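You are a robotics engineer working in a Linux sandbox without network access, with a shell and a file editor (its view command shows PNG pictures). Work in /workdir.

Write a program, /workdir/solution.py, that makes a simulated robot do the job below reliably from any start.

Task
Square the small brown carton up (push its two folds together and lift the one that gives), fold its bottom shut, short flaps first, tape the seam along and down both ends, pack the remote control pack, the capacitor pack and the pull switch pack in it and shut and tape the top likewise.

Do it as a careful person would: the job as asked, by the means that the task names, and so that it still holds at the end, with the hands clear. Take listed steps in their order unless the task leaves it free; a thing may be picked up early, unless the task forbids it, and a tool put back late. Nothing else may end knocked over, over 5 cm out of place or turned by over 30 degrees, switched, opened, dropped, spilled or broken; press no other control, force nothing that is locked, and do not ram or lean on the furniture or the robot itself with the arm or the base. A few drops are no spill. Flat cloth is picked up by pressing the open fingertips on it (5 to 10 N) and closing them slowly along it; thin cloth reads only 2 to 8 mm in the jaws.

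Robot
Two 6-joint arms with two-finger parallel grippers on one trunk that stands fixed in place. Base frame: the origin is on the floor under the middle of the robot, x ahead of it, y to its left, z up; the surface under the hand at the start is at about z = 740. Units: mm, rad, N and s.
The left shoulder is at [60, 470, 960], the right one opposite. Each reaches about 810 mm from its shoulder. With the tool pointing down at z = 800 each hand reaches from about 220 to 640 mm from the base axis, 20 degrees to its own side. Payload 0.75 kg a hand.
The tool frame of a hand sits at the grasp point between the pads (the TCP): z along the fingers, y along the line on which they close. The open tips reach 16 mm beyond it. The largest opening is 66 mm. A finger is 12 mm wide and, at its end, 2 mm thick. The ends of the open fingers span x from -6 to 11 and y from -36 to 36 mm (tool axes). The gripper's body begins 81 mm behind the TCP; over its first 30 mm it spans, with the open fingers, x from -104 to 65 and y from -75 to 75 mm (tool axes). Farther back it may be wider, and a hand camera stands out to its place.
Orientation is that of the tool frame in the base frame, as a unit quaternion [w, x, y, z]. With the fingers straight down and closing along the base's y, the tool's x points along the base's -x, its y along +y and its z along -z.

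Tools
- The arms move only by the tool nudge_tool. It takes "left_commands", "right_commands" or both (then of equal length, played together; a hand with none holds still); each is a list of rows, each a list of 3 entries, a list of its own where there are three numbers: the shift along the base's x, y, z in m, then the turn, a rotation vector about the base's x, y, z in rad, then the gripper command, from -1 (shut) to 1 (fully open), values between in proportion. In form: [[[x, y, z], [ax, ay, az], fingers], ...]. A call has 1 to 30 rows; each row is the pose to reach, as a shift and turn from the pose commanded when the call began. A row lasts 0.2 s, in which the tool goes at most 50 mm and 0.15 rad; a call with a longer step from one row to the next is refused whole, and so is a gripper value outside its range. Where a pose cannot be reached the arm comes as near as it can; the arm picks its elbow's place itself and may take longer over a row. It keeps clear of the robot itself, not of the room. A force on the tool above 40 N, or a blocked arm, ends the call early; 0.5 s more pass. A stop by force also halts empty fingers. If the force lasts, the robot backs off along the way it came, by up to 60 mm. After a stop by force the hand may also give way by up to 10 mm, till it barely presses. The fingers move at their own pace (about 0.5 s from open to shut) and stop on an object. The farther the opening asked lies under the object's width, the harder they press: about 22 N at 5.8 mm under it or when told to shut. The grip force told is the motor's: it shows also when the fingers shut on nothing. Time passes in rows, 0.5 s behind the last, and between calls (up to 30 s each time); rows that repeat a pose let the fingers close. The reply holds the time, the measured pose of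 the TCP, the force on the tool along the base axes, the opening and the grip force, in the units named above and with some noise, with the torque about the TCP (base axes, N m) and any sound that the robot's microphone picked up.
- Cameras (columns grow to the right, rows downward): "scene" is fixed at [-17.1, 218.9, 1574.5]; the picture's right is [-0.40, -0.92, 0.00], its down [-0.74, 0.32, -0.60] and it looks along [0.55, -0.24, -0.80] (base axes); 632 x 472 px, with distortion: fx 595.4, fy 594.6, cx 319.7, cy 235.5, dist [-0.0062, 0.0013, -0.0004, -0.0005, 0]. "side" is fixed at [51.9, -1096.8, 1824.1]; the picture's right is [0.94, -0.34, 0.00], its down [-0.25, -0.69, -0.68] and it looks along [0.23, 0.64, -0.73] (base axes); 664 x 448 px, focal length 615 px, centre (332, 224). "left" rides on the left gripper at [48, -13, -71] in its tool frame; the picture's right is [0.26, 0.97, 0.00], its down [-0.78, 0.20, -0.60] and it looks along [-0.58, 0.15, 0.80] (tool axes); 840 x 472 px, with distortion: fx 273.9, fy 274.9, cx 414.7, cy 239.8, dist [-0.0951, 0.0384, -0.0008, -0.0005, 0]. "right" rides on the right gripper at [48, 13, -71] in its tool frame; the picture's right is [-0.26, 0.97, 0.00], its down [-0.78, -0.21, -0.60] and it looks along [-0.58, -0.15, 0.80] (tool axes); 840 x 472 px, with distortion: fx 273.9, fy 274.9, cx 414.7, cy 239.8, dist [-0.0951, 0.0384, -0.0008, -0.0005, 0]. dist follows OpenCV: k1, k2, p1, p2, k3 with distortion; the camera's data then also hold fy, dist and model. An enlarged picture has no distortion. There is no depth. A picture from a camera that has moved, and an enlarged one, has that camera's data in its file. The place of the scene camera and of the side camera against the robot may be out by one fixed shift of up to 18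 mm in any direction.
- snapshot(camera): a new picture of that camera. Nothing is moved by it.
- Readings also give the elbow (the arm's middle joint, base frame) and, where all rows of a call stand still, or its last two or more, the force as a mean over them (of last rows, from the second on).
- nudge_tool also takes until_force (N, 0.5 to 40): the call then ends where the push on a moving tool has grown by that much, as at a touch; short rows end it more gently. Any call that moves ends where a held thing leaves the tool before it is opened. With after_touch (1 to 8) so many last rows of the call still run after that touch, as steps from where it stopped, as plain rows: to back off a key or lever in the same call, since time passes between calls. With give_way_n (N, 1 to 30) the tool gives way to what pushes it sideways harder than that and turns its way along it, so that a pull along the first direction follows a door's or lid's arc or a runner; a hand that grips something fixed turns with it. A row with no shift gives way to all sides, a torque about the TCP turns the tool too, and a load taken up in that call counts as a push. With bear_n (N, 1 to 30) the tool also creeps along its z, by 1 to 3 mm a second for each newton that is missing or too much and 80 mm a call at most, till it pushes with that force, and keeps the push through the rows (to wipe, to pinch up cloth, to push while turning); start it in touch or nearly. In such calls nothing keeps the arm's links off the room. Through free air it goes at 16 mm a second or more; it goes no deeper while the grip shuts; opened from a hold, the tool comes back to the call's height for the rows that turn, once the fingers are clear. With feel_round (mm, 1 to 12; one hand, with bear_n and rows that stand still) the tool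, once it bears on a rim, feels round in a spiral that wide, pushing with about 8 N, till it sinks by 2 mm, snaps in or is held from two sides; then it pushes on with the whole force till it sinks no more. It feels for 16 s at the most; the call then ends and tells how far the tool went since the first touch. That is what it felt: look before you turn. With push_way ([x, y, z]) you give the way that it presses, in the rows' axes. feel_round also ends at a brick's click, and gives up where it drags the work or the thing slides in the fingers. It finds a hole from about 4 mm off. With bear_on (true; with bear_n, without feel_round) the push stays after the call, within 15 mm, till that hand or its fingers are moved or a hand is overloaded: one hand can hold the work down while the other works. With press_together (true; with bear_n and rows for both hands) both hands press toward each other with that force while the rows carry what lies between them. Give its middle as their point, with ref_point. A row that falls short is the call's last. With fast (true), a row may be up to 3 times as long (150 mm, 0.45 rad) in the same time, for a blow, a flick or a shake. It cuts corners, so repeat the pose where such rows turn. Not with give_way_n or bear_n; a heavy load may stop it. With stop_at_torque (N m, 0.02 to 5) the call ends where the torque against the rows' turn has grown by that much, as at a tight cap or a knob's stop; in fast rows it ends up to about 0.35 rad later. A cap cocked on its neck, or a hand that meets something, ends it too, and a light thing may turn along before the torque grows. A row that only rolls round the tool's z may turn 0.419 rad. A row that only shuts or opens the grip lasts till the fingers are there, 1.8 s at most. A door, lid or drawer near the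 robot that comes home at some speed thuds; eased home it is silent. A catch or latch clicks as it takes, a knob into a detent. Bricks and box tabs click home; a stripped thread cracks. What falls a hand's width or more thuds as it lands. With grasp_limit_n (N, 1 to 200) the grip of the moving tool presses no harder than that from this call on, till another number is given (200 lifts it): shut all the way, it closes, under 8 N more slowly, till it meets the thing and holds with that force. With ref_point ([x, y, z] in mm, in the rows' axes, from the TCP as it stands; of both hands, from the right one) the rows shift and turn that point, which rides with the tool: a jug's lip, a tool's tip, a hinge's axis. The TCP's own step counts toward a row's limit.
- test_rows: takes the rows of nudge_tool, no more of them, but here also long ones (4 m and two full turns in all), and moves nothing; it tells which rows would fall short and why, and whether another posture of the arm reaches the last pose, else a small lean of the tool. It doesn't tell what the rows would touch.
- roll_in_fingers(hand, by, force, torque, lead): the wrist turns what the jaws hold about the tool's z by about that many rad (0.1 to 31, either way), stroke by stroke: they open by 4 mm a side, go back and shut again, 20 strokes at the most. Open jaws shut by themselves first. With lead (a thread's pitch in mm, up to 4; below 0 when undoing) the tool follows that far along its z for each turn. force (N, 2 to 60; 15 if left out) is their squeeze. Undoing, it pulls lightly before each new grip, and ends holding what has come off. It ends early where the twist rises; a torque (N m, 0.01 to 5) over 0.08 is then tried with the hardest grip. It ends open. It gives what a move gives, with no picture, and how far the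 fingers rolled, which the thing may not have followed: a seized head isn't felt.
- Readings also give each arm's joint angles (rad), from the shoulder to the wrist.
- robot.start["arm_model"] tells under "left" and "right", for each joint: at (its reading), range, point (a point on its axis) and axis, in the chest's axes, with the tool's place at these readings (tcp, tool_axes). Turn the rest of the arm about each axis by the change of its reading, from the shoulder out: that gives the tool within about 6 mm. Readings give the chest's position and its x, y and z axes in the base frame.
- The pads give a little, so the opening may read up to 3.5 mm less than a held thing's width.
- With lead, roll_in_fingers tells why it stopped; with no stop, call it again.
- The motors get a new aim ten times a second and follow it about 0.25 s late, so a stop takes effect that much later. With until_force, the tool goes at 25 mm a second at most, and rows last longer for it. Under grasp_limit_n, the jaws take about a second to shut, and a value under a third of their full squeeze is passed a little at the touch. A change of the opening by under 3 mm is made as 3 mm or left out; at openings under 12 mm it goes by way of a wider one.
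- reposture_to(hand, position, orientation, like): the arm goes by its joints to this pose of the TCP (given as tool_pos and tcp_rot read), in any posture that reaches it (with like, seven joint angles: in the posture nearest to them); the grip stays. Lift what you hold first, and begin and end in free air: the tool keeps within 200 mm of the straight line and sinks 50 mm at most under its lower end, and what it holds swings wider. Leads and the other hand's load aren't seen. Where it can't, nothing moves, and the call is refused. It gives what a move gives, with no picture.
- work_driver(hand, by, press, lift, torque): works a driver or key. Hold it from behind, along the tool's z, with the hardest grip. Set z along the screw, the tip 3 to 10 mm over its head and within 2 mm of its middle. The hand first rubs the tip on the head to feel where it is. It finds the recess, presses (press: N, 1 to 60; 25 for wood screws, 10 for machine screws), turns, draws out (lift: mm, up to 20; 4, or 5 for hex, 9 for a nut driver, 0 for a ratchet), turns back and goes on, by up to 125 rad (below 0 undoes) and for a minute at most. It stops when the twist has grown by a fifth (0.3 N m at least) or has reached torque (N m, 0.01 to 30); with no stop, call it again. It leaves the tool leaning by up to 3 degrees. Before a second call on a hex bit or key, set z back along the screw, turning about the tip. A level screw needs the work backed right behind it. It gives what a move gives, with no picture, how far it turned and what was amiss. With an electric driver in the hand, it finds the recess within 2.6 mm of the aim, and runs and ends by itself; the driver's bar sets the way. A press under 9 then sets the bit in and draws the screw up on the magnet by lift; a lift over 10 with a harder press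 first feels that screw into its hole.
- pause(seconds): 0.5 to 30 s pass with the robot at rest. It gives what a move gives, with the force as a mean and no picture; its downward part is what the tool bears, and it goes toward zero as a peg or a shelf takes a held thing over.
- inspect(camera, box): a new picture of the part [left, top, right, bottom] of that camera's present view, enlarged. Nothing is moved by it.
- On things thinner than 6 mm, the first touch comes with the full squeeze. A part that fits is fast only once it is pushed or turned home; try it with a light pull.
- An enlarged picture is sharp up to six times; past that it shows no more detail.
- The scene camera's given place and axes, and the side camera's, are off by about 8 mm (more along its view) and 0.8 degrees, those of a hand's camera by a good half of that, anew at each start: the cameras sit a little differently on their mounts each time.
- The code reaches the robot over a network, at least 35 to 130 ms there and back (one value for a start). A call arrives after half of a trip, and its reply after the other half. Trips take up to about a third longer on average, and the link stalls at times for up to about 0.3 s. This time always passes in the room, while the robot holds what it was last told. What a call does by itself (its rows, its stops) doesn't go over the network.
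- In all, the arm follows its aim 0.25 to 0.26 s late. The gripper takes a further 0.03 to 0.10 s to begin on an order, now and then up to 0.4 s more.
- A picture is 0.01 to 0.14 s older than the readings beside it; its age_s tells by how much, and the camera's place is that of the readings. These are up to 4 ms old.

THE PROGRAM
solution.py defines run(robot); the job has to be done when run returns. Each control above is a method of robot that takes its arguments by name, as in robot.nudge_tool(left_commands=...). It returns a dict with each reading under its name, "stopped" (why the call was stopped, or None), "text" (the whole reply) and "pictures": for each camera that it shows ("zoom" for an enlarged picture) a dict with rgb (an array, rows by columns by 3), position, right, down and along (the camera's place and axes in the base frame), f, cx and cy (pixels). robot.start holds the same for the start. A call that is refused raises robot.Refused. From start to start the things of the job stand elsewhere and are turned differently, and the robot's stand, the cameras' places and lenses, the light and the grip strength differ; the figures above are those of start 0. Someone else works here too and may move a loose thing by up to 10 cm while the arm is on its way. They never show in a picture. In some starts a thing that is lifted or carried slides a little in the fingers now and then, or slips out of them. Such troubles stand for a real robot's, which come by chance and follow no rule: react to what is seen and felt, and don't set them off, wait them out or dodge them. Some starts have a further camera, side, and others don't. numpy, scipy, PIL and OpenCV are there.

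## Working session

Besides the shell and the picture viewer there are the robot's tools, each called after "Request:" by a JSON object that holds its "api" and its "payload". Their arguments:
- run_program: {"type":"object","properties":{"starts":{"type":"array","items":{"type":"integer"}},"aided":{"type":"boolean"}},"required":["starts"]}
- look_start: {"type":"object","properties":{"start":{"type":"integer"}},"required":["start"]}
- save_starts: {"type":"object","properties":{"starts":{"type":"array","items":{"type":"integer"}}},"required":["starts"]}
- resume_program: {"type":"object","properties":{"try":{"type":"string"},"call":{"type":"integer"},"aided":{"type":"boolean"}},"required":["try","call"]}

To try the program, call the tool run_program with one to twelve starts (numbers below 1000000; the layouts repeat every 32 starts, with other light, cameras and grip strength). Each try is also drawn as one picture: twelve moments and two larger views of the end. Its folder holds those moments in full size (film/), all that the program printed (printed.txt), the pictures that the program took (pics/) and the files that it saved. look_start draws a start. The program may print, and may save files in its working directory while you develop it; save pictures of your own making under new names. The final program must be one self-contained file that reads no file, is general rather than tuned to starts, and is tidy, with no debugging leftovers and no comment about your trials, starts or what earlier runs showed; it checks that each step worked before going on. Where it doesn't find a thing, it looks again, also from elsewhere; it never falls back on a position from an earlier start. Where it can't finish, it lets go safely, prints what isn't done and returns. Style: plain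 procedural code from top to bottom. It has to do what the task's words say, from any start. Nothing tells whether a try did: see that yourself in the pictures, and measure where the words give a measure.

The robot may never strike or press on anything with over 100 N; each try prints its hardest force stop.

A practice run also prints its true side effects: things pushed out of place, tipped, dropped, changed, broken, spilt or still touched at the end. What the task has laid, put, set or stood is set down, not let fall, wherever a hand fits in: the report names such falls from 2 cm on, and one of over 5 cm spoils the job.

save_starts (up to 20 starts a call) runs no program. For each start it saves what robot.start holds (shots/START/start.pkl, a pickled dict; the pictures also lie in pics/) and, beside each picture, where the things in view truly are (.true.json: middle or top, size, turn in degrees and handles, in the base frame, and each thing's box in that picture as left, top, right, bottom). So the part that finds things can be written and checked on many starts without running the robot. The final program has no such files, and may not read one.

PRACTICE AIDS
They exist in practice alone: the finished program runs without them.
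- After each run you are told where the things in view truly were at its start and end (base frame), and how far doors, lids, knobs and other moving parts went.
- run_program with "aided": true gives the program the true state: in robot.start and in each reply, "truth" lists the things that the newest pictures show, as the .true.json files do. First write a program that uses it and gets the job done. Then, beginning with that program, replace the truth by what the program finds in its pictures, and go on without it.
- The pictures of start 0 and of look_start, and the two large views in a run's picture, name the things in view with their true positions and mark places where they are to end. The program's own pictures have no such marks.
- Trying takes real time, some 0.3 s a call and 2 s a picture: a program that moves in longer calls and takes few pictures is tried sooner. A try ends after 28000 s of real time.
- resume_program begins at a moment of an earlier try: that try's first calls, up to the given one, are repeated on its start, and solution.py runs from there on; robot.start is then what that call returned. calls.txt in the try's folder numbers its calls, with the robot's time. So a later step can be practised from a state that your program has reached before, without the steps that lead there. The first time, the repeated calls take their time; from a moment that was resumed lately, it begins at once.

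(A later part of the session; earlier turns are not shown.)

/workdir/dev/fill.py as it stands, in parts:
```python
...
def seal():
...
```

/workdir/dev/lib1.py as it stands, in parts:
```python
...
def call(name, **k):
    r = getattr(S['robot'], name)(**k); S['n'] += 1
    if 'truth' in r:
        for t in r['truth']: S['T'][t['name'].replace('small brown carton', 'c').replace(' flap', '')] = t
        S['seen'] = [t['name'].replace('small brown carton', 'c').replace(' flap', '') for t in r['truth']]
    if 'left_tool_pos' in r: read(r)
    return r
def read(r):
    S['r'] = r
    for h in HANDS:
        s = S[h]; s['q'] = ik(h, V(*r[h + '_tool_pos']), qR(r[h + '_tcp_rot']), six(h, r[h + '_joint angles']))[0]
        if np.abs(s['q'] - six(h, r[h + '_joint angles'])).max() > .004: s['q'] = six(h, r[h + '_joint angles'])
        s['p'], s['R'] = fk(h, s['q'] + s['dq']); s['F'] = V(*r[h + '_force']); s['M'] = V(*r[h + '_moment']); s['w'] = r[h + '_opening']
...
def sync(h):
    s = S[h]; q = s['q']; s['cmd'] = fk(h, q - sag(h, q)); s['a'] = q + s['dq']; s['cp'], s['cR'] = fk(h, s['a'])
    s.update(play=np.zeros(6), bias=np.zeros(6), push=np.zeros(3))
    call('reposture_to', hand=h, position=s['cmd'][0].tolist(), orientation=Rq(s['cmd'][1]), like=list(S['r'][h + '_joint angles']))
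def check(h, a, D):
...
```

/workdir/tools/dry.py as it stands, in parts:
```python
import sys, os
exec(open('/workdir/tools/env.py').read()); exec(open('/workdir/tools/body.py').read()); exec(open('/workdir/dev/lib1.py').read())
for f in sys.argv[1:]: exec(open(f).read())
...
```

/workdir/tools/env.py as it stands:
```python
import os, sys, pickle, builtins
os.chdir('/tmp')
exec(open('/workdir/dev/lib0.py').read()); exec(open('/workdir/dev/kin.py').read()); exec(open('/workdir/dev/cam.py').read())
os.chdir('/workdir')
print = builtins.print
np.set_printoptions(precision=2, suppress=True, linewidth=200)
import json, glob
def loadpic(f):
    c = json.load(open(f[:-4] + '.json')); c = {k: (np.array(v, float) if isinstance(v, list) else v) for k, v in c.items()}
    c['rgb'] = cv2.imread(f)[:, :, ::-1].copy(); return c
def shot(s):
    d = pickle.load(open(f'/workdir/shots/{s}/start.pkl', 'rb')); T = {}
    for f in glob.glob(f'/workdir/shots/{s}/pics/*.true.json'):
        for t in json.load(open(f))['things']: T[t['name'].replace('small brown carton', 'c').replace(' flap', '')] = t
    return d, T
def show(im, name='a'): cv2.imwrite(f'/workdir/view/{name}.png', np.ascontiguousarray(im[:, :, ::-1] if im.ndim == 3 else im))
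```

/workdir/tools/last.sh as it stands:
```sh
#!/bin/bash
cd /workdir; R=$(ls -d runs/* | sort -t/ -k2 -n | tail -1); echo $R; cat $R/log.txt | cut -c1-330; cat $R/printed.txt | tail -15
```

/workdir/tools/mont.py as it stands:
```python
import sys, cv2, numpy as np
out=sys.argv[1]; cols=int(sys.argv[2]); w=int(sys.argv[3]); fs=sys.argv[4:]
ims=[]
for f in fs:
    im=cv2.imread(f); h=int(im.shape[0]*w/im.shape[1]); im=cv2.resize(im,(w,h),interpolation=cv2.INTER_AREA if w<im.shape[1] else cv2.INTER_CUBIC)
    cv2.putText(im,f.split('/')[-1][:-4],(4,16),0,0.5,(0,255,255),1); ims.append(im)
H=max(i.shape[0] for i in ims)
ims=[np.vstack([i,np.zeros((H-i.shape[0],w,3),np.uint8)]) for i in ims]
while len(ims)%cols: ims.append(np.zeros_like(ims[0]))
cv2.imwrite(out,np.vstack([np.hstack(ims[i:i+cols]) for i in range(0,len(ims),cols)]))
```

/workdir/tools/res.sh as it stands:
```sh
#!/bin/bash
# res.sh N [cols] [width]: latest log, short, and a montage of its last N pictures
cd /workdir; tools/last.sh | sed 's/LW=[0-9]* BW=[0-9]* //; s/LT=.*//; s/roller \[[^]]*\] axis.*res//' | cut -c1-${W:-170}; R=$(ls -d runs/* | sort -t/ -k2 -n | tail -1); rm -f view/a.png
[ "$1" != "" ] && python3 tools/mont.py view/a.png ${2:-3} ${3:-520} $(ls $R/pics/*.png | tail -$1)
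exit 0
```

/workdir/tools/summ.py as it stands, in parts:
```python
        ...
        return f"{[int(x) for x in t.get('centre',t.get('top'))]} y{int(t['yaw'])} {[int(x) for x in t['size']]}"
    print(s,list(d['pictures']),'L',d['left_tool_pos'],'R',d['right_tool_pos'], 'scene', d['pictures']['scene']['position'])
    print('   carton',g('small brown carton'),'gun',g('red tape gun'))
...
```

Request:
{"api": "resume_program", "payload": {"try": "060_start24", "call": 265, "aided": true}}

```text
start 24: the program ran to its end; ended at 657 s after 53 calls; force stops 1, the hardest at 40 N; side effects: none; picture: runs/064_start24/film.png
truly, at the start (base frame, mm): small brown carton middle [378.0, 115.0, 742.0], turned -90.0 degrees; remote control pack middle [573.0, -40.0, 755.0], turned -91.0 degrees; small brown carton inside top [333.0, 115.0, 818.0], turned -90.0 degrees; capacitor pack middle [573.0, -215.0, 759.0], turned -88.0 degrees; pull switch pack middle [483.0, -225.0, 757.0], turned -91.0 degrees; small brown carton left bottom flap middle [293.0, 150.0, 748.0], turned to 0.0 degrees (shut 90.0, open 0.0); small brown carton left wall middle [378.0, 150.0, 748.0], turned to 2.0 degrees (shut 90.0, open 0.0); small brown carton front bottom flap middle [289.0, 115.0, 742.0], turned to 0.0 degrees (shut 90.0, open 0.0); small brown carton back bottom flap middle [289.0, -35.0, 751.0], turned to 0.0 degrees (shut 90.0, open 0.0); small brown carton right bottom flap middle [293.0, -70.0, 744.0], turned to -0.0 degrees (shut 90.0, open 0.0); small brown carton back wall middle [378.0, -35.0, 751.0], turned to 178.0 degrees (shut 90.0, open 0.0); small brown carton left top flap middle [463.0, 150.0, 748.0], turned to 0.0 degrees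 (shut 90.0, open 0.0); small brown carton right wall middle [378.0, -70.0, 744.0], turned to 2.0 degrees (shut 90.0, open 0.0); small brown carton front top flap middle [467.0, 115.0, 742.0], turned to 0.0 degrees (shut 90.0, open 0.0); small brown carton back top flap middle [467.0, -35.0, 751.0], turned to 0.0 degrees (shut 90.0, open 0.0); small brown carton right top flap middle [463.0, -70.0, 744.0], turned to -0.0 degrees (shut 90.0, open 0.0)
truly, at the end (base frame, mm): small brown carton middle [378.0, -44.0, 792.0], turned -136.0 degrees; remote control pack middle [363.0, 2.0, 762.0], turned -142.0 degrees; small brown carton inside top [324.0, 11.0, 748.0], turned -136.0 degrees; capacitor pack middle [342.0, 73.0, 766.0], turned -134.0 degrees; pull switch pack middle [270.0, 18.0, 764.0], turned -135.0 degrees; red tape gun middle [413.0, 357.0, 769.0], turned 10.0 degrees; small brown carton left wall middle [404.0, 88.0, 792.0], turned to 89.2 degrees (shut 90.0, open 0.0); small brown carton left top flap middle [377.0, 62.0, 839.0], turned to 90.4 degrees (shut 90.0, open 0.0); small brown carton back wall middle [270.0, 65.0, 792.0], turned to 90.8 degrees (shut 90.0, open 0.0); small brown carton back top flap middle [296.0, 38.0, 843.0], turned to 90.3 degrees (shut 90.0, open 0.0); small brown carton left bottom flap middle [377.0, 62.0, 745.0], turned to 89.7 degrees (shut 90.0, open 0.0); small brown carton right top flap middle [270.0, -40.0, 839.0], turned to 90.5 degrees (shut 90.0, open 0.0); small brown carton back bottom flap middle [296.0, 38.0, 742.0], turned to 90.0 degrees (shut 90.0, open 0.0); small brown carton right wall middle [243.0, -67.0, 792.0], turned to 89.2 degrees (shut 90.0, open 0.0); small brown carton front top flap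 middle [351.0, -16.0, 843.0], turned to 90.4 degrees (shut 90.0, open 0.0); blue plug middle [604.0, -458.0, 746.0], turned 179.0 degrees
truly, parts that move: small brown carton left bottom flap turns from 90 (shut) to 0 (open) degrees: 0 at the start, 0 to 89.7 on the way, 89.7 at the end; small brown carton left wall turns from 90 (shut) to 0 (open) degrees: 2 at the start, 2 to 90.6 on the way, 89.2 at the end; small brown carton front bottom flap turns from 90 (shut) to 0 (open) degrees: 0 at the start, 0 to 90 on the way, 90 at the end; small brown carton back bottom flap turns from 90 (shut) to 0 (open) degrees: 0 at the start, 0 to 90 on the way, 90 at the end; small brown carton right bottom flap turns from 90 (shut) to 0 (open) degrees: -0 at the start, -0 to 89.7 on the way, 89.7 at the end; small brown carton back wall turns from 90 (shut) to 0 (open) degrees: 178 at the start, 89.4 to 178 on the way, 90.8 at the end; small brown carton left top flap turns from 90 (shut) to 0 (open) degrees: 0 at the start, -0.6 to 134.5 on the way, 90.4 at the end; small brown carton right wall turns from 90 (shut) to 0 (open) degrees: 2 at the start, 2 to 90.6 on the way, 89.2 at the end
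```

```bash
cd /workdir && W=200 tools/res.sh 3 3 600 | grep -v TEXT
```

```text
runs/064_start24
   at [337.5, 20.5, 792.0] 44 tilt 90 ['81', '84', '-77', '-76'] l e[-1.  1. -0.] F[-0. -1.  2.] r e[ 2. -0.  5.] F[ 2. -0.  2.]
   raise [339.5, 18.5, 794.0] 43 tilt 91 ['81', '84', '-22', '-27'] l e[ 3. -1.  3.] F[-0.  3. -5.] r e[-4.  5. -6.] F[ 1. -1. -5.]
   up [329.5, 27.5, 792.0] 45 tilt 90 ['81', '84', '5', '14'] l e[ 3. -1.  3.] F[-6.  6.  1.] r e[-8.  6. -8.] F[-2. -6. -2.]
   30 [335.5, 19.0, 792.0] 45 tilt 90 ['83', '84', '21', '27'] l e[-1. -1.  3.] F[-16.  17.  14.] r e[ 12. -11. -10.] F[11. -2.  6.]
   90 [325.0, 27.0, 792.0] 41 tilt 90 ['91', '91', '90', '90'] l e[-3.  0.  3.] F[-13.  15.  23.] r e[ 2. -5. -1.] F[ -6. -10.  20.]
   over [329.5, 23.0, 792.0] 43 tilt 90 ['93', '95', '90', '91'] l e[-2. -2.  3.] F[-8. 11. 20.] r e[ 6. -5. -1.] F[ 7.  4. 17.]
   alone [329.5, 23.0, 792.0] 43 tilt 90 ['94', '96', '90', '91'] l e[-1. -1.  0.] F[ 5. -4. -2.] r e[ 6. -5. -1.] F[ 6.  4. 17.]
MARK b call 277
      gun  beta -0 pry -0.2 lean 0.0 tcp in gun [-44.3, -16.5, -9.3]  0.5 w 22.0
      gun  beta 46 pry -0.9 lean -0.3 tcp in gun [-49.8, -16.7, -13.8]  0.8 w 22.0
      gun  beta 47 pry -0.3 lean 2.0 tcp in gun [-49.9, -17.1, -12.8]  0.3 w 21.7
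      gun  beta 47 pry -0.8 lean -0.2 tcp in gun [-51.3, -18.2, -14.9]  0.7 w 21.7
      gun  beta 47 pry -0.9 lean 0.7 tcp in gun [-50.8, -18.8, -15.5]  0.6 w 21.7
MARK t call 290
[291] (-127, 14, 0, 6) roller [-130.    6.    5.] read [-121.    5.    8.] yaw 1 lean 1 box [0. 0.] flaps 90 90 heard: rip
[292] (-127, 35, 0, 7) roller [-130.    4.   25.] read [-117.    3.   27.] yaw 0 lean 2 box [0. 0.] flaps 90 90 heard: rip
[293] (-127, 55, 0, 7) roller [-130.    3.   45.] read [-117.    2.   47.] yaw 1 lean 2 box [0. 0.] flaps 90 90 heard: rip
[294] (-125, 82, 0, 3) roller [-110.   -1.   72.] read [-105.   -2.   74.] yaw -0 lean -1 box [0. 0.] flaps 90 90 
[295] (-104, 68, 5, 1, -5) roller [-106.    5.   66.] read [-101.    2.   68.] yaw 4 lean 6 box [0. 0.] flaps 90 90 heard: rip
[297] (-80, 66, 8, 2, -7) roller [-82.   1.  67.] read [-77.  -1.  68.] yaw 2 lean 9 box [0. 0.] flaps 90 90 heard: rip
[299] (-40, 66, 12, 2, -6) roller [-35.   3.  67.] read [-30.  -1.  68.] yaw 3 lean 12 box [0. 0.] flaps 90 90 heard: rip, rip
[300] (75, 66, 30, 2, -6) roller [77. -1. 68.] read [82. -2. 66.] yaw 2 lean 31 box [0. 0.] flaps 90 90 heard: rip, rip, rip
[301] t=622  L p[450.4, 115.1, 1038.1] e[4.6, 3.6, 0.9] F[-4, 2, 2] w22 R p[280.3, -55.3, 860.5] e[-2.8, -2.3, -3.0] F[1, 1, 23] w66
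[302] (113, 65, 52, 2, -4) roller [124.   3.  53.] read [128.   4.  51.] yaw -0 lean 50 box [0. 0.] flaps 90 90 heard: rip
[303] (126, 50, 54, -4, -3) roller [123.   5.  42.] read [122.   6.  44.] yaw -1 lean 53 box [0. 0.] flaps 90 90 
[304] (126, 18, 54, -6) roller [124.   3.  14.] read [119.   2.  21.] yaw -1 lean 52 box [0. 0.] flaps 90 90 heard: rip
[305] (126, 18, 44, -5) roller [123.   5.  10.] read [117.   3.  15.] yaw -0 lean 43 box [0. 0.] flaps 90 90 heard: snap
[306] (170, 80, 30) roller [179.   3.  70.] read [170.   3.  74.] yaw -1 lean 27 box [0. 0.] flaps 90 90 
MARK c call 307
      gun  beta 46 pry 2.4 lean -3.3 tcp in gun [-52.0, -16.2, -14.6]  1.0 w 22.0
      gun  beta 29 pry 1.8 lean 0.9 tcp in gun [-50.5, -16.6, -11.0]  1.5 w 22.4
[311] t=647  L p[404.2, 335.8, 851.9] e[-1.0, -0.2, -0.5] F[6, -2, -3] w22 R p[278.8, -113.8, 939.1] e[-4.4, -0.8, -4.4] F[1, 3, -2] w66
      gun  beta 0 pry -1.3 lean 0.1 tcp in gun [-47.4, -16.6, -8.1]  0.8 w 22.0
[312] t=651  L p[369.8, 330.4, 760.9] e[-1.8, 0.4, 3.9] F[-2, 1, 18] w22 R p[278.8, -113.9, 939.4] e[-4.4, -0.9, -4.1] F[1, 2, 0] w66
{'name': 'red tape gun', 'centre': [413.0, 357.0, 769.0], 'size': [307.0, 125.0, 58.0], 'yaw': 10.0, 'tilt': 0, 'foot_top_z': [740.0, 798.0], 'handles': [[323.0, 325.0, 769.0]]}
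```

View /workdir/view/a.png

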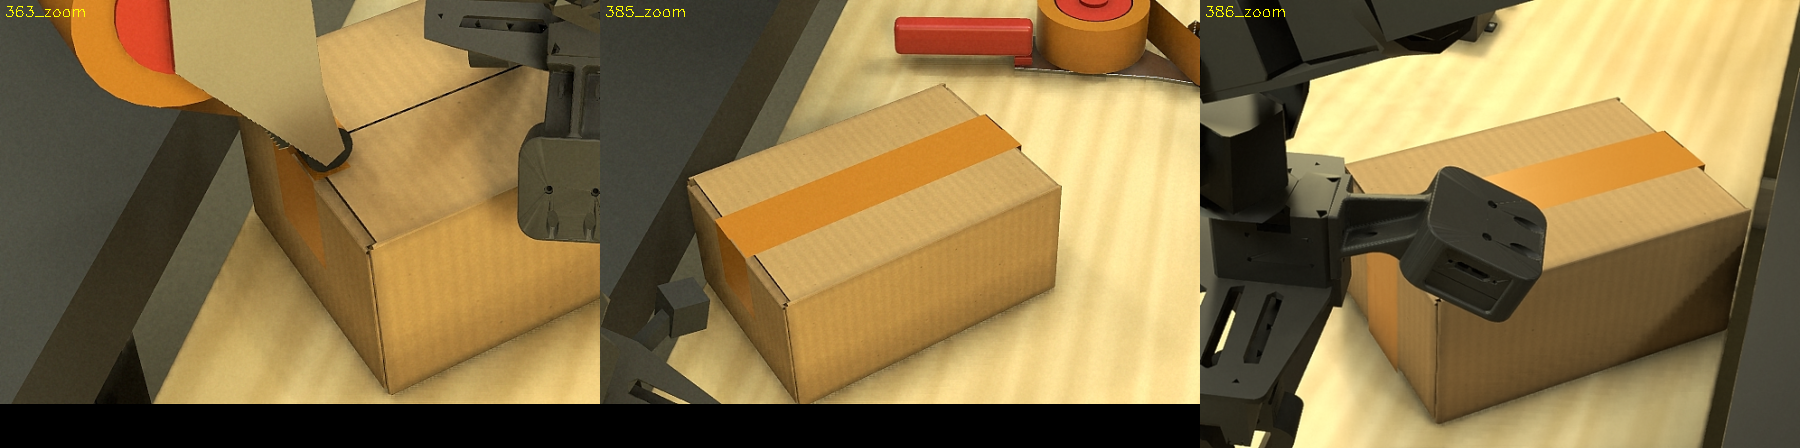

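```bash
cd /workdir && grep -B1 -A1 stopped runs/064_start24/log.txt | cut -c1-250
sed -n '266,320p' runs/064_start24/calls.txt | awk '{printf "%s:%s:%s ", $1,$2,substr($4,1,3)}'; cat runs/064_start24/printed.txt | tail -5; nproc; free -g | head -2
```

```text
[312] t=651  L p[369.8, 330.4, 760.9] e[-1.8, 0.4, 3.9] F[-2, 1, 18] w22 R p[278.8, -113.9, 939.4] e[-4.4, -0.9, -4.1] F[1, 2, 0] w66
   TEXT ['stopped in row 1 (left hand): the force on the tool passed its limit at 40 N (the readings are from after the stop); the commanded pose is now the measured one']
{'name': 'red tape gun', 'centre': [413.0, 357.0, 769.0], 'size': [307.0, 125.0, 58.0], 'yaw': 10.0, 'tilt': 0, 'foot_top_z': [740.0, 798.0], 'handles': [[323.0, 325.0, 769.0]]}
266:544.9:rep 267:547.7:rep 268:548.9:nud 269:549.7:nud 270:553.0:nud 271:554.8:nud 272:556.9:nud 273:559.9:nud 274:561.0:nud 275:563.8:nud 276:565.6:nud 277:567.9:nud 278:569.1:nud 279:570.9:rep 280:572.3:nud 281:573.3:nud 282:575.0:nud 283:577.8:nud 284:580.9:nud 285:582.3:nud 286:584.0:nud 287:590.7:nud 288:592.7:nud 289:596.8:nud 290:597.6:nud 291:599.3:nud 292:600.5:nud 293:601.8:nud 294:603.5:nud 295:605.4:nud 296:605.5:ins 297:607.1:nud 298:610.0:nud 299:612.0:nud 300:617.5:nud 301:621.7:nud 302:625.2:nud 303:626.8:nud 304:628.5:nud 305:630.1:nud 306:632.1:nud 307:633.6:nud 308:636.5:nud 309:642.9:nud 310:644.6:nud 311:647.3:nud 312:651.1:nud 313:652.0:nud 314:652.9:rep 315:654.6:nud 316:657.0:nud 317:657.2:ins 318:657.3:ins 2
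               total        used        free      shared  buff/cache   available
Mem:               3           0           3           0           0           3
```

```bash
cd /workdir && python3 - <<'E'
exec(open('tools/env.py').read())
ims=[]
for s in range(0,25):
    d,T=shot(s); p=d['pictures']; c=p['scene']
    print(s, np.round(c['position']), np.round(c['along'],2), c['rgb'].shape[:2], round(c['f']), 'side' in p and np.round(p['side']['position']), T['c']['centre'] if 'c' in T else None, np.round(d['left_tool_pos']), np.round(d['right_tool_pos']), p['left']['rgb'].shape[:2], round(p['left']['f']))
    im=cv2.resize(c['rgb'],(400,300),interpolation=cv2.INTER_AREA); cv2.putText(im,str(s),(4,20),0,.7,(255,255,0),2); ims.append(im)
show(np.vstack([np.hstack(ims[i:i+5]) for i in range(0,25,5)]))
E
```

```text
0 [ -17.  219. 1574.] [ 0.55 -0.24 -0.8 ] (472, 632) 595 [   52. -1097.  1824.] [415.0, 64.0, 742.0] [342.  83. 971.] [ 297. -744. 1001.] (472, 840) 274
1 [ 372.  497. 1548.] [-0.02 -0.62 -0.79] (472, 632) 581 [-210.  540. 1792.] [330.0, 6.0, 742.0] [ 286.   34. 1036.] [ 355. -220. 1068.] (472, 840) 274
2 [ 243. -132. 1697.] [ 0.23  0.15 -0.96] (472, 632) 605 [ -19. -978. 1529.] None [ 348.   57. 1034.] [ 375. -252. 1071.] (472, 840) 274
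3 [ 277.  550. 1429.] [ 0.28 -0.66 -0.7 ] (472, 632) 547 [ 761. -598. 1428.] [393.0, 56.0, 742.0] [340.  94. 973.] [ 349. -230. 1075.] (472, 840) 274
4 [ 330. -608. 1521.] [ 0.11  0.63 -0.77] (472, 632) 570 [ 679.  382. 1519.] [413.0, 74.0, 742.0] [ 331.  124. 1022.] [ 268. -107. 1060.] (472, 840) 274
5 [ -55. -647. 1838.] [ 0.33  0.53 -0.78] (472, 632) 631 [ 217.  540. 1453.] [325.0, 88.0, 742.0] [ 329.  128. 1024.] [ 328. -130. 1010.] (472, 840) 274
6 [ 296.  592. 1431.] [ 0.08 -0.72 -0.69] (472, 632) 590 [ 799. -474. 1431.] [320.0, 8.0, 742.0] [389. 146. 946.] [ 376. -180.  993.] (472, 840) 274
7 [ 144.  643. 1387.] [ 0.39 -0.62 -0.68] (472, 632) 631 [ 333. -655. 1345.] [332.0, 122.0, 742.0] [369. 194. 978.] [ 338.  -99. 1018.] (472, 840) 274
8 [-125.  365. 1790.] [ 0.48 -0.33 -0.81] (472, 632) 631 [ 855.  -36. 1514.] [417.0, 63.0, 742.0] [ 326.  135. 1015.] [ 444. -288. 1017.] (472, 840) 274
9 [ 107. -444. 1542.] [ 0.3   0.54 -0.78] (472, 632) 565 [-434.  460. 2136.] None [336. 106. 979.] [ 394. -213.  974.] (472, 840) 274
10 [ 436.  737. 1353.] [-0.07 -0.79 -0.6 ] (472, 632) 495 [ -44. 1317. 1740.] [329.0, 128.0, 742.0] [ 372.  190. 1020.] [ 275.  -86. 1052.] (472, 840) 274
11 [ 859.  554. 1372.] [-0.53 -0.58 -0.62] (472, 632) 456 [-670. 1449. 1982.] [413.0, 215.0, 742.0] [ 460.  370. 1023.] [ 375. -649. 1028.] (472, 840) 274
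12 [ 267.  599. 1464.] [ 0.18 -0.61 -0.77] (472, 632) 631 [ 723. -530. 1464.] [414.0, 132.0, 742.0] [ 331.  123. 1046.] [ 377. -178. 1007.] (472, 840) 274
13 [ 320. -670. 1436.] [ 0.19  0.68 -0.71] (472, 632) 631 [ 535.  761. 1667.] [429.0, 34.0, 742.0] [ 281.   66. 1063.] [ 388. -242. 1049.] (472, 840) 274
14 [ 109. -442. 1562.] [ 0.27  0.54 -0.8 ] (472, 632) 604 [  30.  379. 1561.] None [ 404.  237. 1023.] [ 384. -161.  986.] (472, 840) 274
15 [ 774. -580. 1459.] [-0.36  0.55 -0.75] (472, 632) 470 [ 321. -947. 1716.] None [ 339.   97. 1000.] [ 344. -289. 1027.] (472, 840) 274
16 [ 174. -642. 1351.] [ 0.33  0.75 -0.57] (472, 632) 631 [ -86.  877. 1538.] [346.0, 141.0, 742.0] [ 320.  149. 1060.] [ 274.  -91. 1063.] (472, 840) 274
17 [-164. -827. 1938.] [ 0.41  0.49 -0.77] (472, 632) 631 [ 643. -765. 1664.] None [ 323.  144. 1063.] [ 336. -706. 1061.] (472, 840) 274
18 [ 118.  752. 1702.] [ 0.25 -0.64 -0.73] (472, 632) 631 [ 669.  477. 1466.] [389.0, 55.0, 742.0] [ 327.  133. 1040.] [ 316. -156. 1069.] (472, 840) 274
19 [ 204.  596. 1303.] [ 0.31 -0.72 -0.62] (472, 632) 583 [ 142. -680. 1305.] [432.0, 70.0, 742.0] [ 322.  145. 1010.] [ 375. -183.  996.] (472, 840) 274
20 [ -73. -940. 1887.] [ 0.33  0.61 -0.72] (472, 632) 631 [  19.  395. 1630.] None [ 362.  280. 1058.] [ 376. -650. 1057.] (472, 840) 274
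21 [ 243.  624. 1370.] [ 0.29 -0.68 -0.68] (472, 632) 586 [ 337. -690. 1371.] [396.0, 124.0, 742.0] [385. 160. 970.] [ 326. -136. 1059.] (472, 840) 274
22 [ 208. -607. 1438.] [ 0.18  0.69 -0.71] (472, 632) 616 [ 835. -392. 1437.] None [ 316.  158. 1024.] [ 320. -149. 1051.] (472, 840) 274
23 [ 795.  357. 1373.] [-0.5  -0.54 -0.68] (472, 632) 519 [ 196. -692. 1409.] [420.0, 36.0, 742.0] [ 345.   68. 1023.] [ 345. -236. 1068.] (472, 840) 274
24 [ 192.  658. 1318.] [ 0.26 -0.75 -0.61] (472, 632) 631 [ 517. -640. 1410.] [378.0, 115.0, 742.0] [ 327.  132. 1055.] [ 276.  -83. 1066.] (472, 840) 274
```

View /workdir/view/a.png

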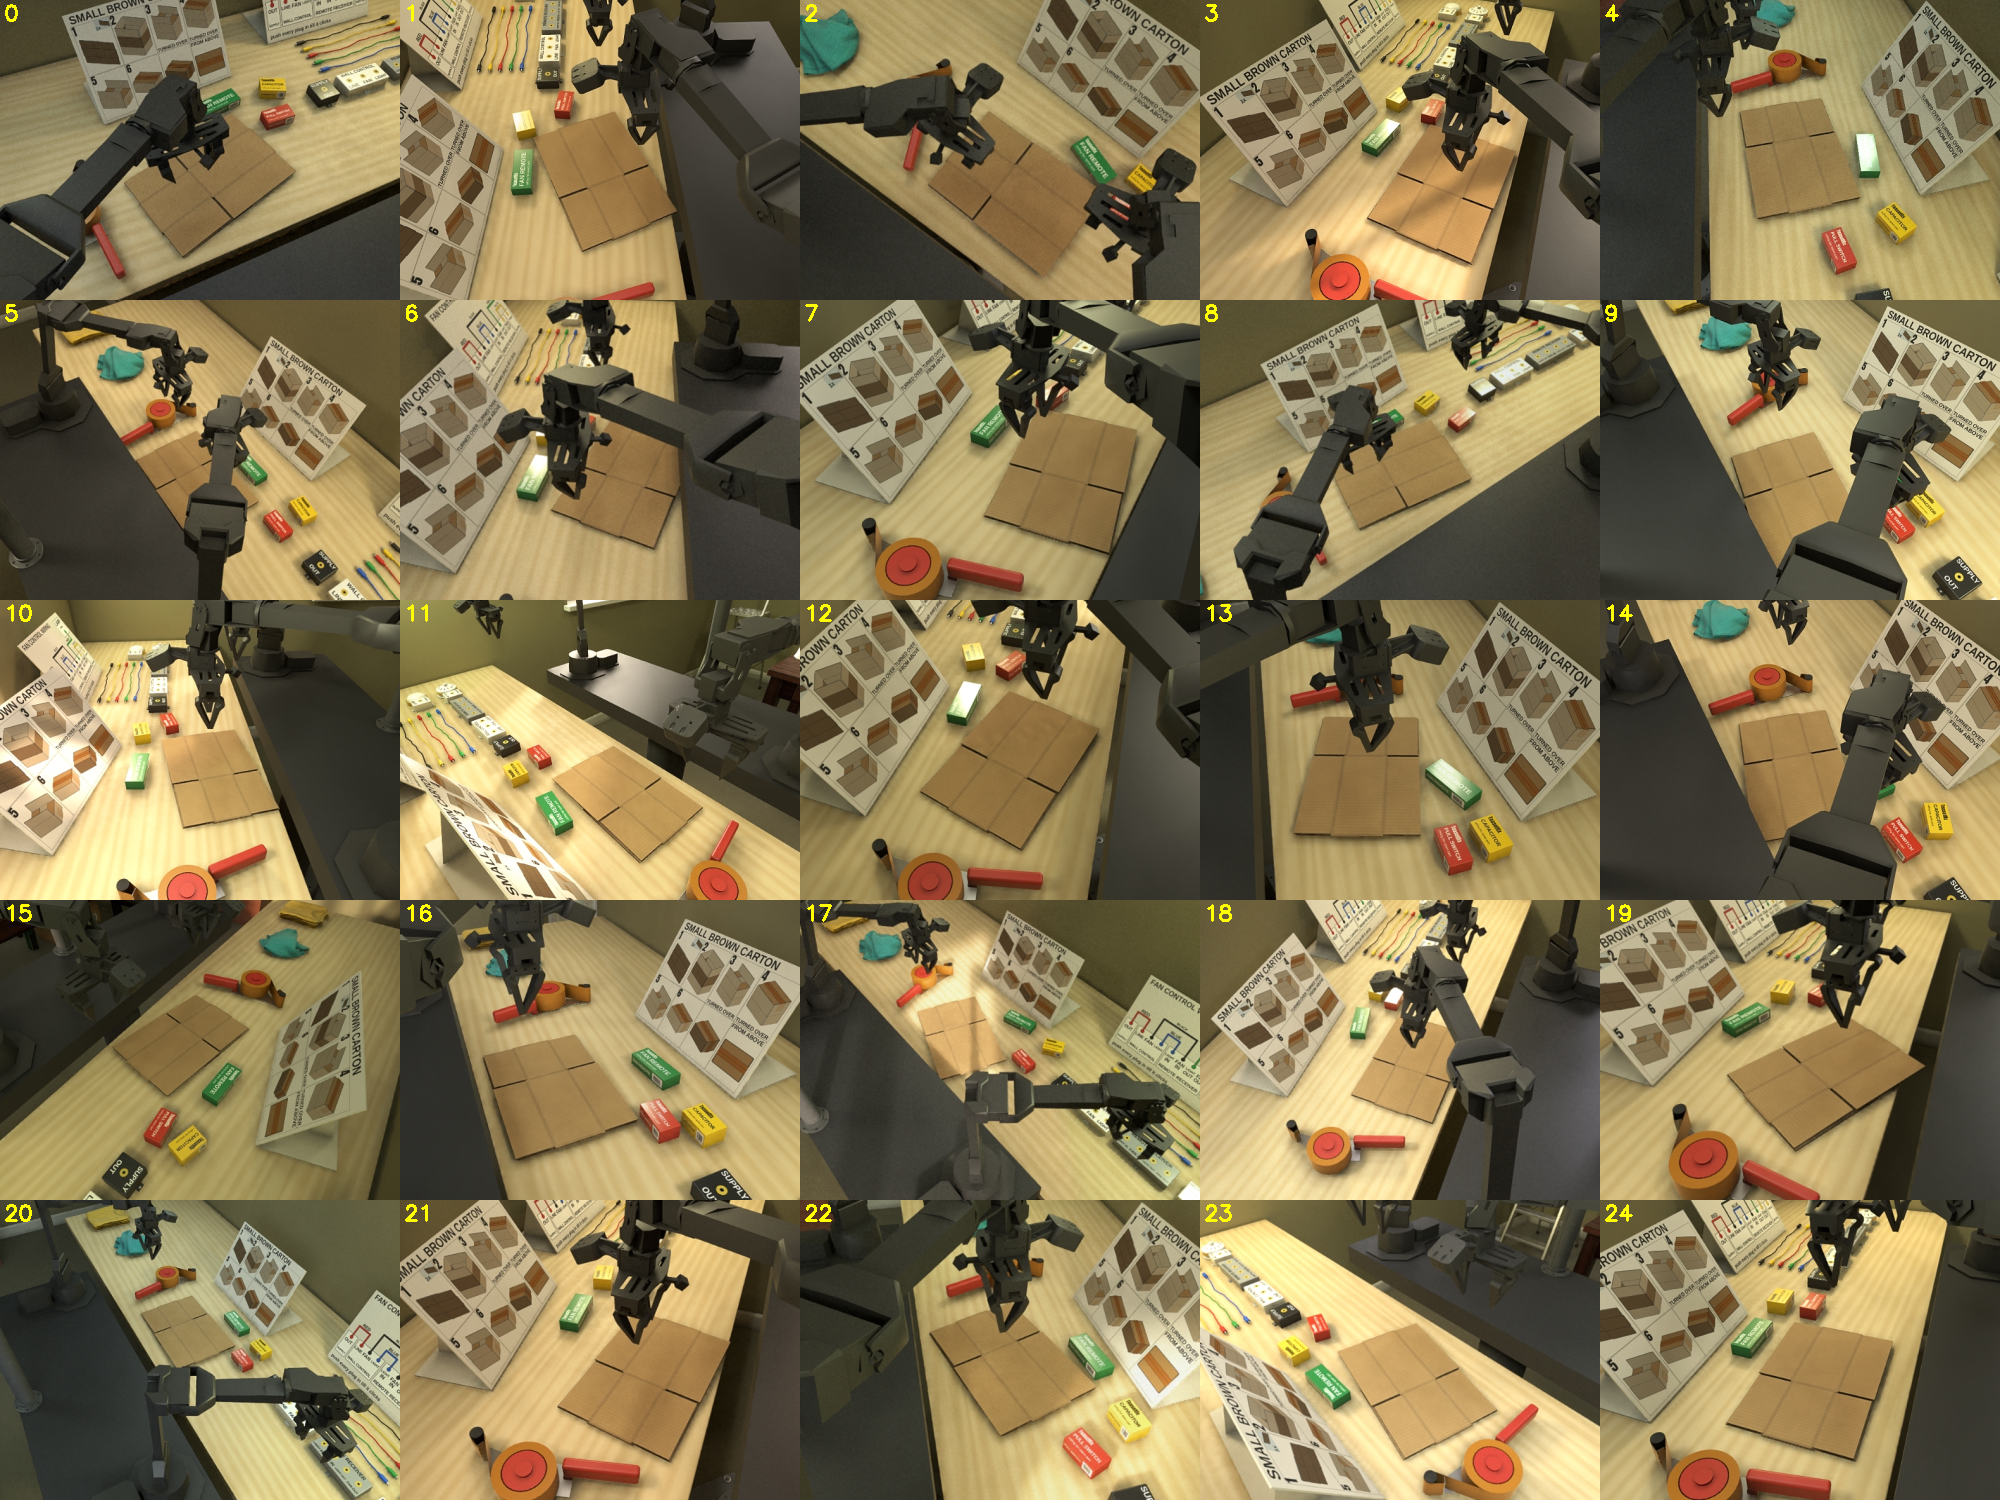

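```bash
cd /workdir && ls /workdir /tmp/*.py 2>/dev/null; cat dev/sysid.py | head -30; ls runs/009_start24 runs/009_start24/pics runs/013_start24/pics runs/013_start26/pics| tr '\n' ' '; cat dev/e5.py dev/e6.py | head -40
```

```text
/tmp/a.py
/tmp/d.py
/tmp/f.py
/tmp/s1.py
/tmp/s2.py
/tmp/s3.py
/tmp/s4.py
/tmp/t.py
/tmp/t2.py

/workdir:
__pycache__
dev
pics
runs
shots
solution.py
start0
tools
view
def run(robot):
    init(robot)
    rng = np.random.default_rng(int(abs(robot.start['left_tool_pos'][0])*10))
    def pick(h):
        sg = 1 if h == 'left' else -1
        while True:
            p = V(rng.uniform(280, 560), sg*rng.uniform(170, 450), rng.uniform(930, 1080))
            R = tilt(az(-sg*rng.uniform(0, 110)), rng.uniform(0, 80), rng.uniform(-90, 90))
            a, D = ik(h, p, R, S[h]['a'])
            if 260 < D < 590 and np.all(a > QLO+.2) and np.all(a < QHI-.2) and np.abs(a-S[h]['a']).max() < 1.3 and abs(a[4]) > .2: return p, R
    for i in range(16):
        path(joint=True, step=45, astep=.14, **{h: [pick(h)] for h in HANDS})
        path(**{h: [(S[h]['cp']+unit(rng.normal(size=3))*rng.uniform(3, 25),)] for h in HANDS})
        path(**{h: [(S[h]['cp']+unit(rng.normal(size=3))*rng.uniform(3, 25),)] for h in HANDS})
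    mark('a')
runs/009_start24: calls.txt d.pkl film film.png log.txt pics printed.txt solution.py  runs/009_start24/pics: 000_left.json 000_left.png 000_right.json 000_right.png 000_scene.json 000_scene.png 000_side.json 000_side.png 003_left.json 003_left.png 008_left.json 008_left.png 013_left.json 013_left.png 017_left.json 017_left.png 022_left.json 022_left.png 027_left.json 027_left.png 031_left.json 031_left.png 036_left.json 036_left.png 040_left.json 040_left.png 045_left.json 045_left.png 050_left.json 050_left.png 055_left.json 055_left.png 060_left.json 060_left.png 067_right.json 067_right.png 072_right.json 072_right.png 077_right.json 077_right.png 081_right.json 081_right.png 086_right.json 086_right.png 091_right.json 091_right.png 095_right.json 095_right.png 100_right.json 100_right.png 105_right.json 105_right.png 110_right.json 110_right.png 115_right.json 115_right.png 119_right.json 119_right.png 124_right.json 124_right.png  runs/013_start24/pics: 000_left.json 000_left.png 000_right.json 000_right.png 000_scene.json 000_scene.png 000_side.json 000_side.png  runs/013_start26/pics: 000_left.json 000_left.png 000_right.json 000_right.png 000_scene.json 000_scene.png 000_side.json 000_side.png import pickle
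def run(robot):
    init(robot, 24); T = S['T']; P = []
    g = V(418,355,769); e = az(10); n = az(100)
    for q, d, dist, box in ((g+e*20, -Z, 260, [230,0,600,472]), (g+e*115-n*30, -Z, 150, [330,150,500,330]), (g+e*115-n*30, -Z-n*1.0+e*0.1, 170, [330,150,500,330])):
        p, R = aim('left', q, d, -e if d[1]==0 else -Z, dist)
        go('left', p, R, joint=True); trim('left'); st()
        P.append(true_cam('left', zoom('left', box)))
    pickle.dump(P, open('P.pkl','wb')); mark('a')
def tip(P, R): return P - R[:,2]*16
def run(robot):
    init(robot, 24)
    T = S['T']; c = V(*T['c']['centre']); u = rz(T['c']['yaw']) @ X; v = np.cross(Z, u); c[2] = 740
    A = c - u*110 - v*20; C = c + u*260 - v*20
    RL = tilt(u, 35, -0); RR = tilt(-u, 8)
    path(left=[(tip(A-u*10+Z*100,RL),RL,0.6)], right=[(tip(C+u*14+Z*100,RR),RR,0.6)], joint=True); st()
    path(left=[(tip(A-u*10+Z*10,RL),RL,0.6)], right=[(tip(C+u*14+Z*10,RR),RR,0.6)]); st()
    path(left=[(S['left']['cp']-Z*10,None,None,-Z*4)], right=[(S['right']['cp']-Z*5,)], step=8); st()
    path(left=[(S['left']['cp']+u*10,None,None,-Z*5+u*20)], right=[(S['right']['cp']-u*12,None,None,-u*20)], step=4); st(); tr()
    p0 = S['right']['cp']
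    for i in range(4):
        by('right', Z*6); st(); tr()
    mark('a')
    B = C - u*150
    def arc(th): return p0 + 150*((np.cos(np.radians(th))-1)*u + np.sin(np.radians(th))*Z)
    for th,F in ((15,18),(25,14),(35,10),(50,5),(65,3),(80,3),(92,3)):
        path(left=[(None,None,None,-Z*5+u*F)], right=[(arc(th) - Z*min(15,th/3), None, None, -u*F)], step=10); st(th); tr()
    look('scene', B+Z*60, 400); look('side', B+Z*60, 400); mark('b')
    go('right', S['right']['cp']+u*130-Z*20, push=Z*0, step=15); st('off'); tr()
    call('pause', seconds=3); tr()
    mark('c')
```

```bash
cd /workdir && python3 tools/mont.py view/a.png 3 660 $(ls runs/009_start24/pics/*left.png | sed -n '2,13p'); cat runs/009_start24/pics/003_left.json | head -c 900; echo; cat /tmp/s2.py | head -60; python3 - <<'E'
import pickle
d=pickle.load(open('/workdir/shots/3/start.pkl','rb')); print(d.keys()); print(d['text'][:1500]); print({k:(v if k!='rgb' else v.shape) for k,v in d['pictures']['left'].items()})
E
```

```text
{"position": [270.3, 100.0, 977.0], "right": [-0.2604, 0.9655, -0.0071], "down": [0.7729, 0.2129, 0.5978], "along": [0.5787, 0.1503, -0.8016], "f": 273.9, "cx": 414.7, "cy": 239.8, "fy": 274.9, "dist": [-0.0951, 0.0384, -0.0008, -0.0005, 0], "model": "radial", "age_s": 0.019}
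exec(open('/workdir/tools/env.py').read()); exec(open('/workdir/tools/body.py').read()); exec(open('/workdir/dev/lib1.py').read())
def check(*a): pass
def pose(P, t, lean, beta):
    e = -Z*cosd(lean) - t*sind(lean); k = np.cross(Z, t); n = np.cross(k, e); G = np.column_stack([e, n, k])
    R = frame(-k*cosd(beta) + e*sind(beta), -n)
    return P - G @ V(183.5, -31, 9), R
def track(c, psi, top):
    t = az(psi); c = V(c[0], c[1], top); o = []
    for z in (-55, -30, 0): o.append((c - t*125 + Z*z, -10))
    for s in np.linspace(-113, 113, 7): o.append((c + t*s + Z*12, np.interp(s, [-113, 40, 113], [0, 20, 52])))
    for z in (0, -30, -55): o.append((c + t*125 + Z*z, 52))
    o.append((c + t*150 - Z*60, 30))
    return [(P, t, l) for P, l in o]
import sys
for top in (918, 846):
  for beta in (22, 30, 38):
    best = []
    for psi in (20, 30, 40, 50, 60, 70, 80, 90):
      for cx in (300, 330, 360):
        for cy in (-30, 0, 30, 60, 90, 120):
            tr_ = track((cx, cy), psi, top); A = []; a = None
            for P, t, l in tr_:
                p, R = pose(P, t, l, beta); b, D = ik('left', p, R, np.zeros(6)); w = p - R[:, 2]*WRIST
                A.append([abs(np.degrees(b[4])), D, w[0], w[2]])
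            A = np.array(A)
            if A[:, 1].max() < 590: best.append((round(A[:, 0].min()), psi, cx, cy, round(A[:, 1].max()), round(A[:, 2].min())))
    best.sort(reverse=True); seen = set(); out = []
    for b in best:
        if b[1] not in seen: seen.add(b[1]); out.append(b)
    print(top, beta, out)
dict_keys(['stopped', 'text', 'clock', 'left_tool_pos', 'left_tcp_rot', 'left_force', 'left_moment', 'left_opening', 'left_gripper_force', 'left_joint angles', 'left_elbow', 'right_tool_pos', 'right_tcp_rot', 'right_force', 'right_moment', 'right_opening', 'right_gripper_force', 'right_joint angles', 'right_elbow', 'chest position', 'chest axes', 'pictures', 'arm_model'])
clock: 0.0
left_tool_pos: [339.8, 93.5, 972.8]
left_tcp_rot: [-0.005, 0.002, 1.0, 0.007]
left_force: [0.5, 0.3, 0.1]
left_moment: [0.01, -0.01, -0.02]
left_opening: 66.0
left_gripper_force: 0.0
left_joint angles: [0.932, 0.414, 0.0, 1.286, 0.002, 1.461, 0.925]
left_elbow: [164.1, 330.0, 1211.2]
right_tool_pos: [348.7, -230.3, 1074.9]
right_tcp_rot: [-0.005, 0.001, 1.0, -0.005]
right_force: [0.0, -0.2, -0.2]
right_moment: [-0.03, -0.01, 0.02]
right_opening: 66.0
right_gripper_force: 0.1
right_joint angles: [0.693, 0.065, 0.0, 1.443, 0.0, 1.649, 0.695]
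right_elbow: [121.1, -420.0, 1255.8]
chest position: [-0.0, -0.0, 960.0]
chest axes: [[1.0, 0.0004, 0.0], [-0.0004, 1.0, 0.0], [0.0, 0.0, 1.0]]
{'position': array([ 292.6,   79.8, 1043.9]), 'right': array([-0.2525,  0.9675,  0.0142]), 'down': array([0.7817, 0.1953, 0.5924]), 'along': array([ 0.5703,  0.1605, -0.8056]), 'f': 273.9, 'cx': 414.7, 'cy': 239.8, 'fy': 274.9, 'dist': array([-0.0951,  0.0384, -0.0008, -0.0005,  0.    ]), 'model': 'radial', 'age_s': 0.022, 'rgb': (472, 840, 3)}
```

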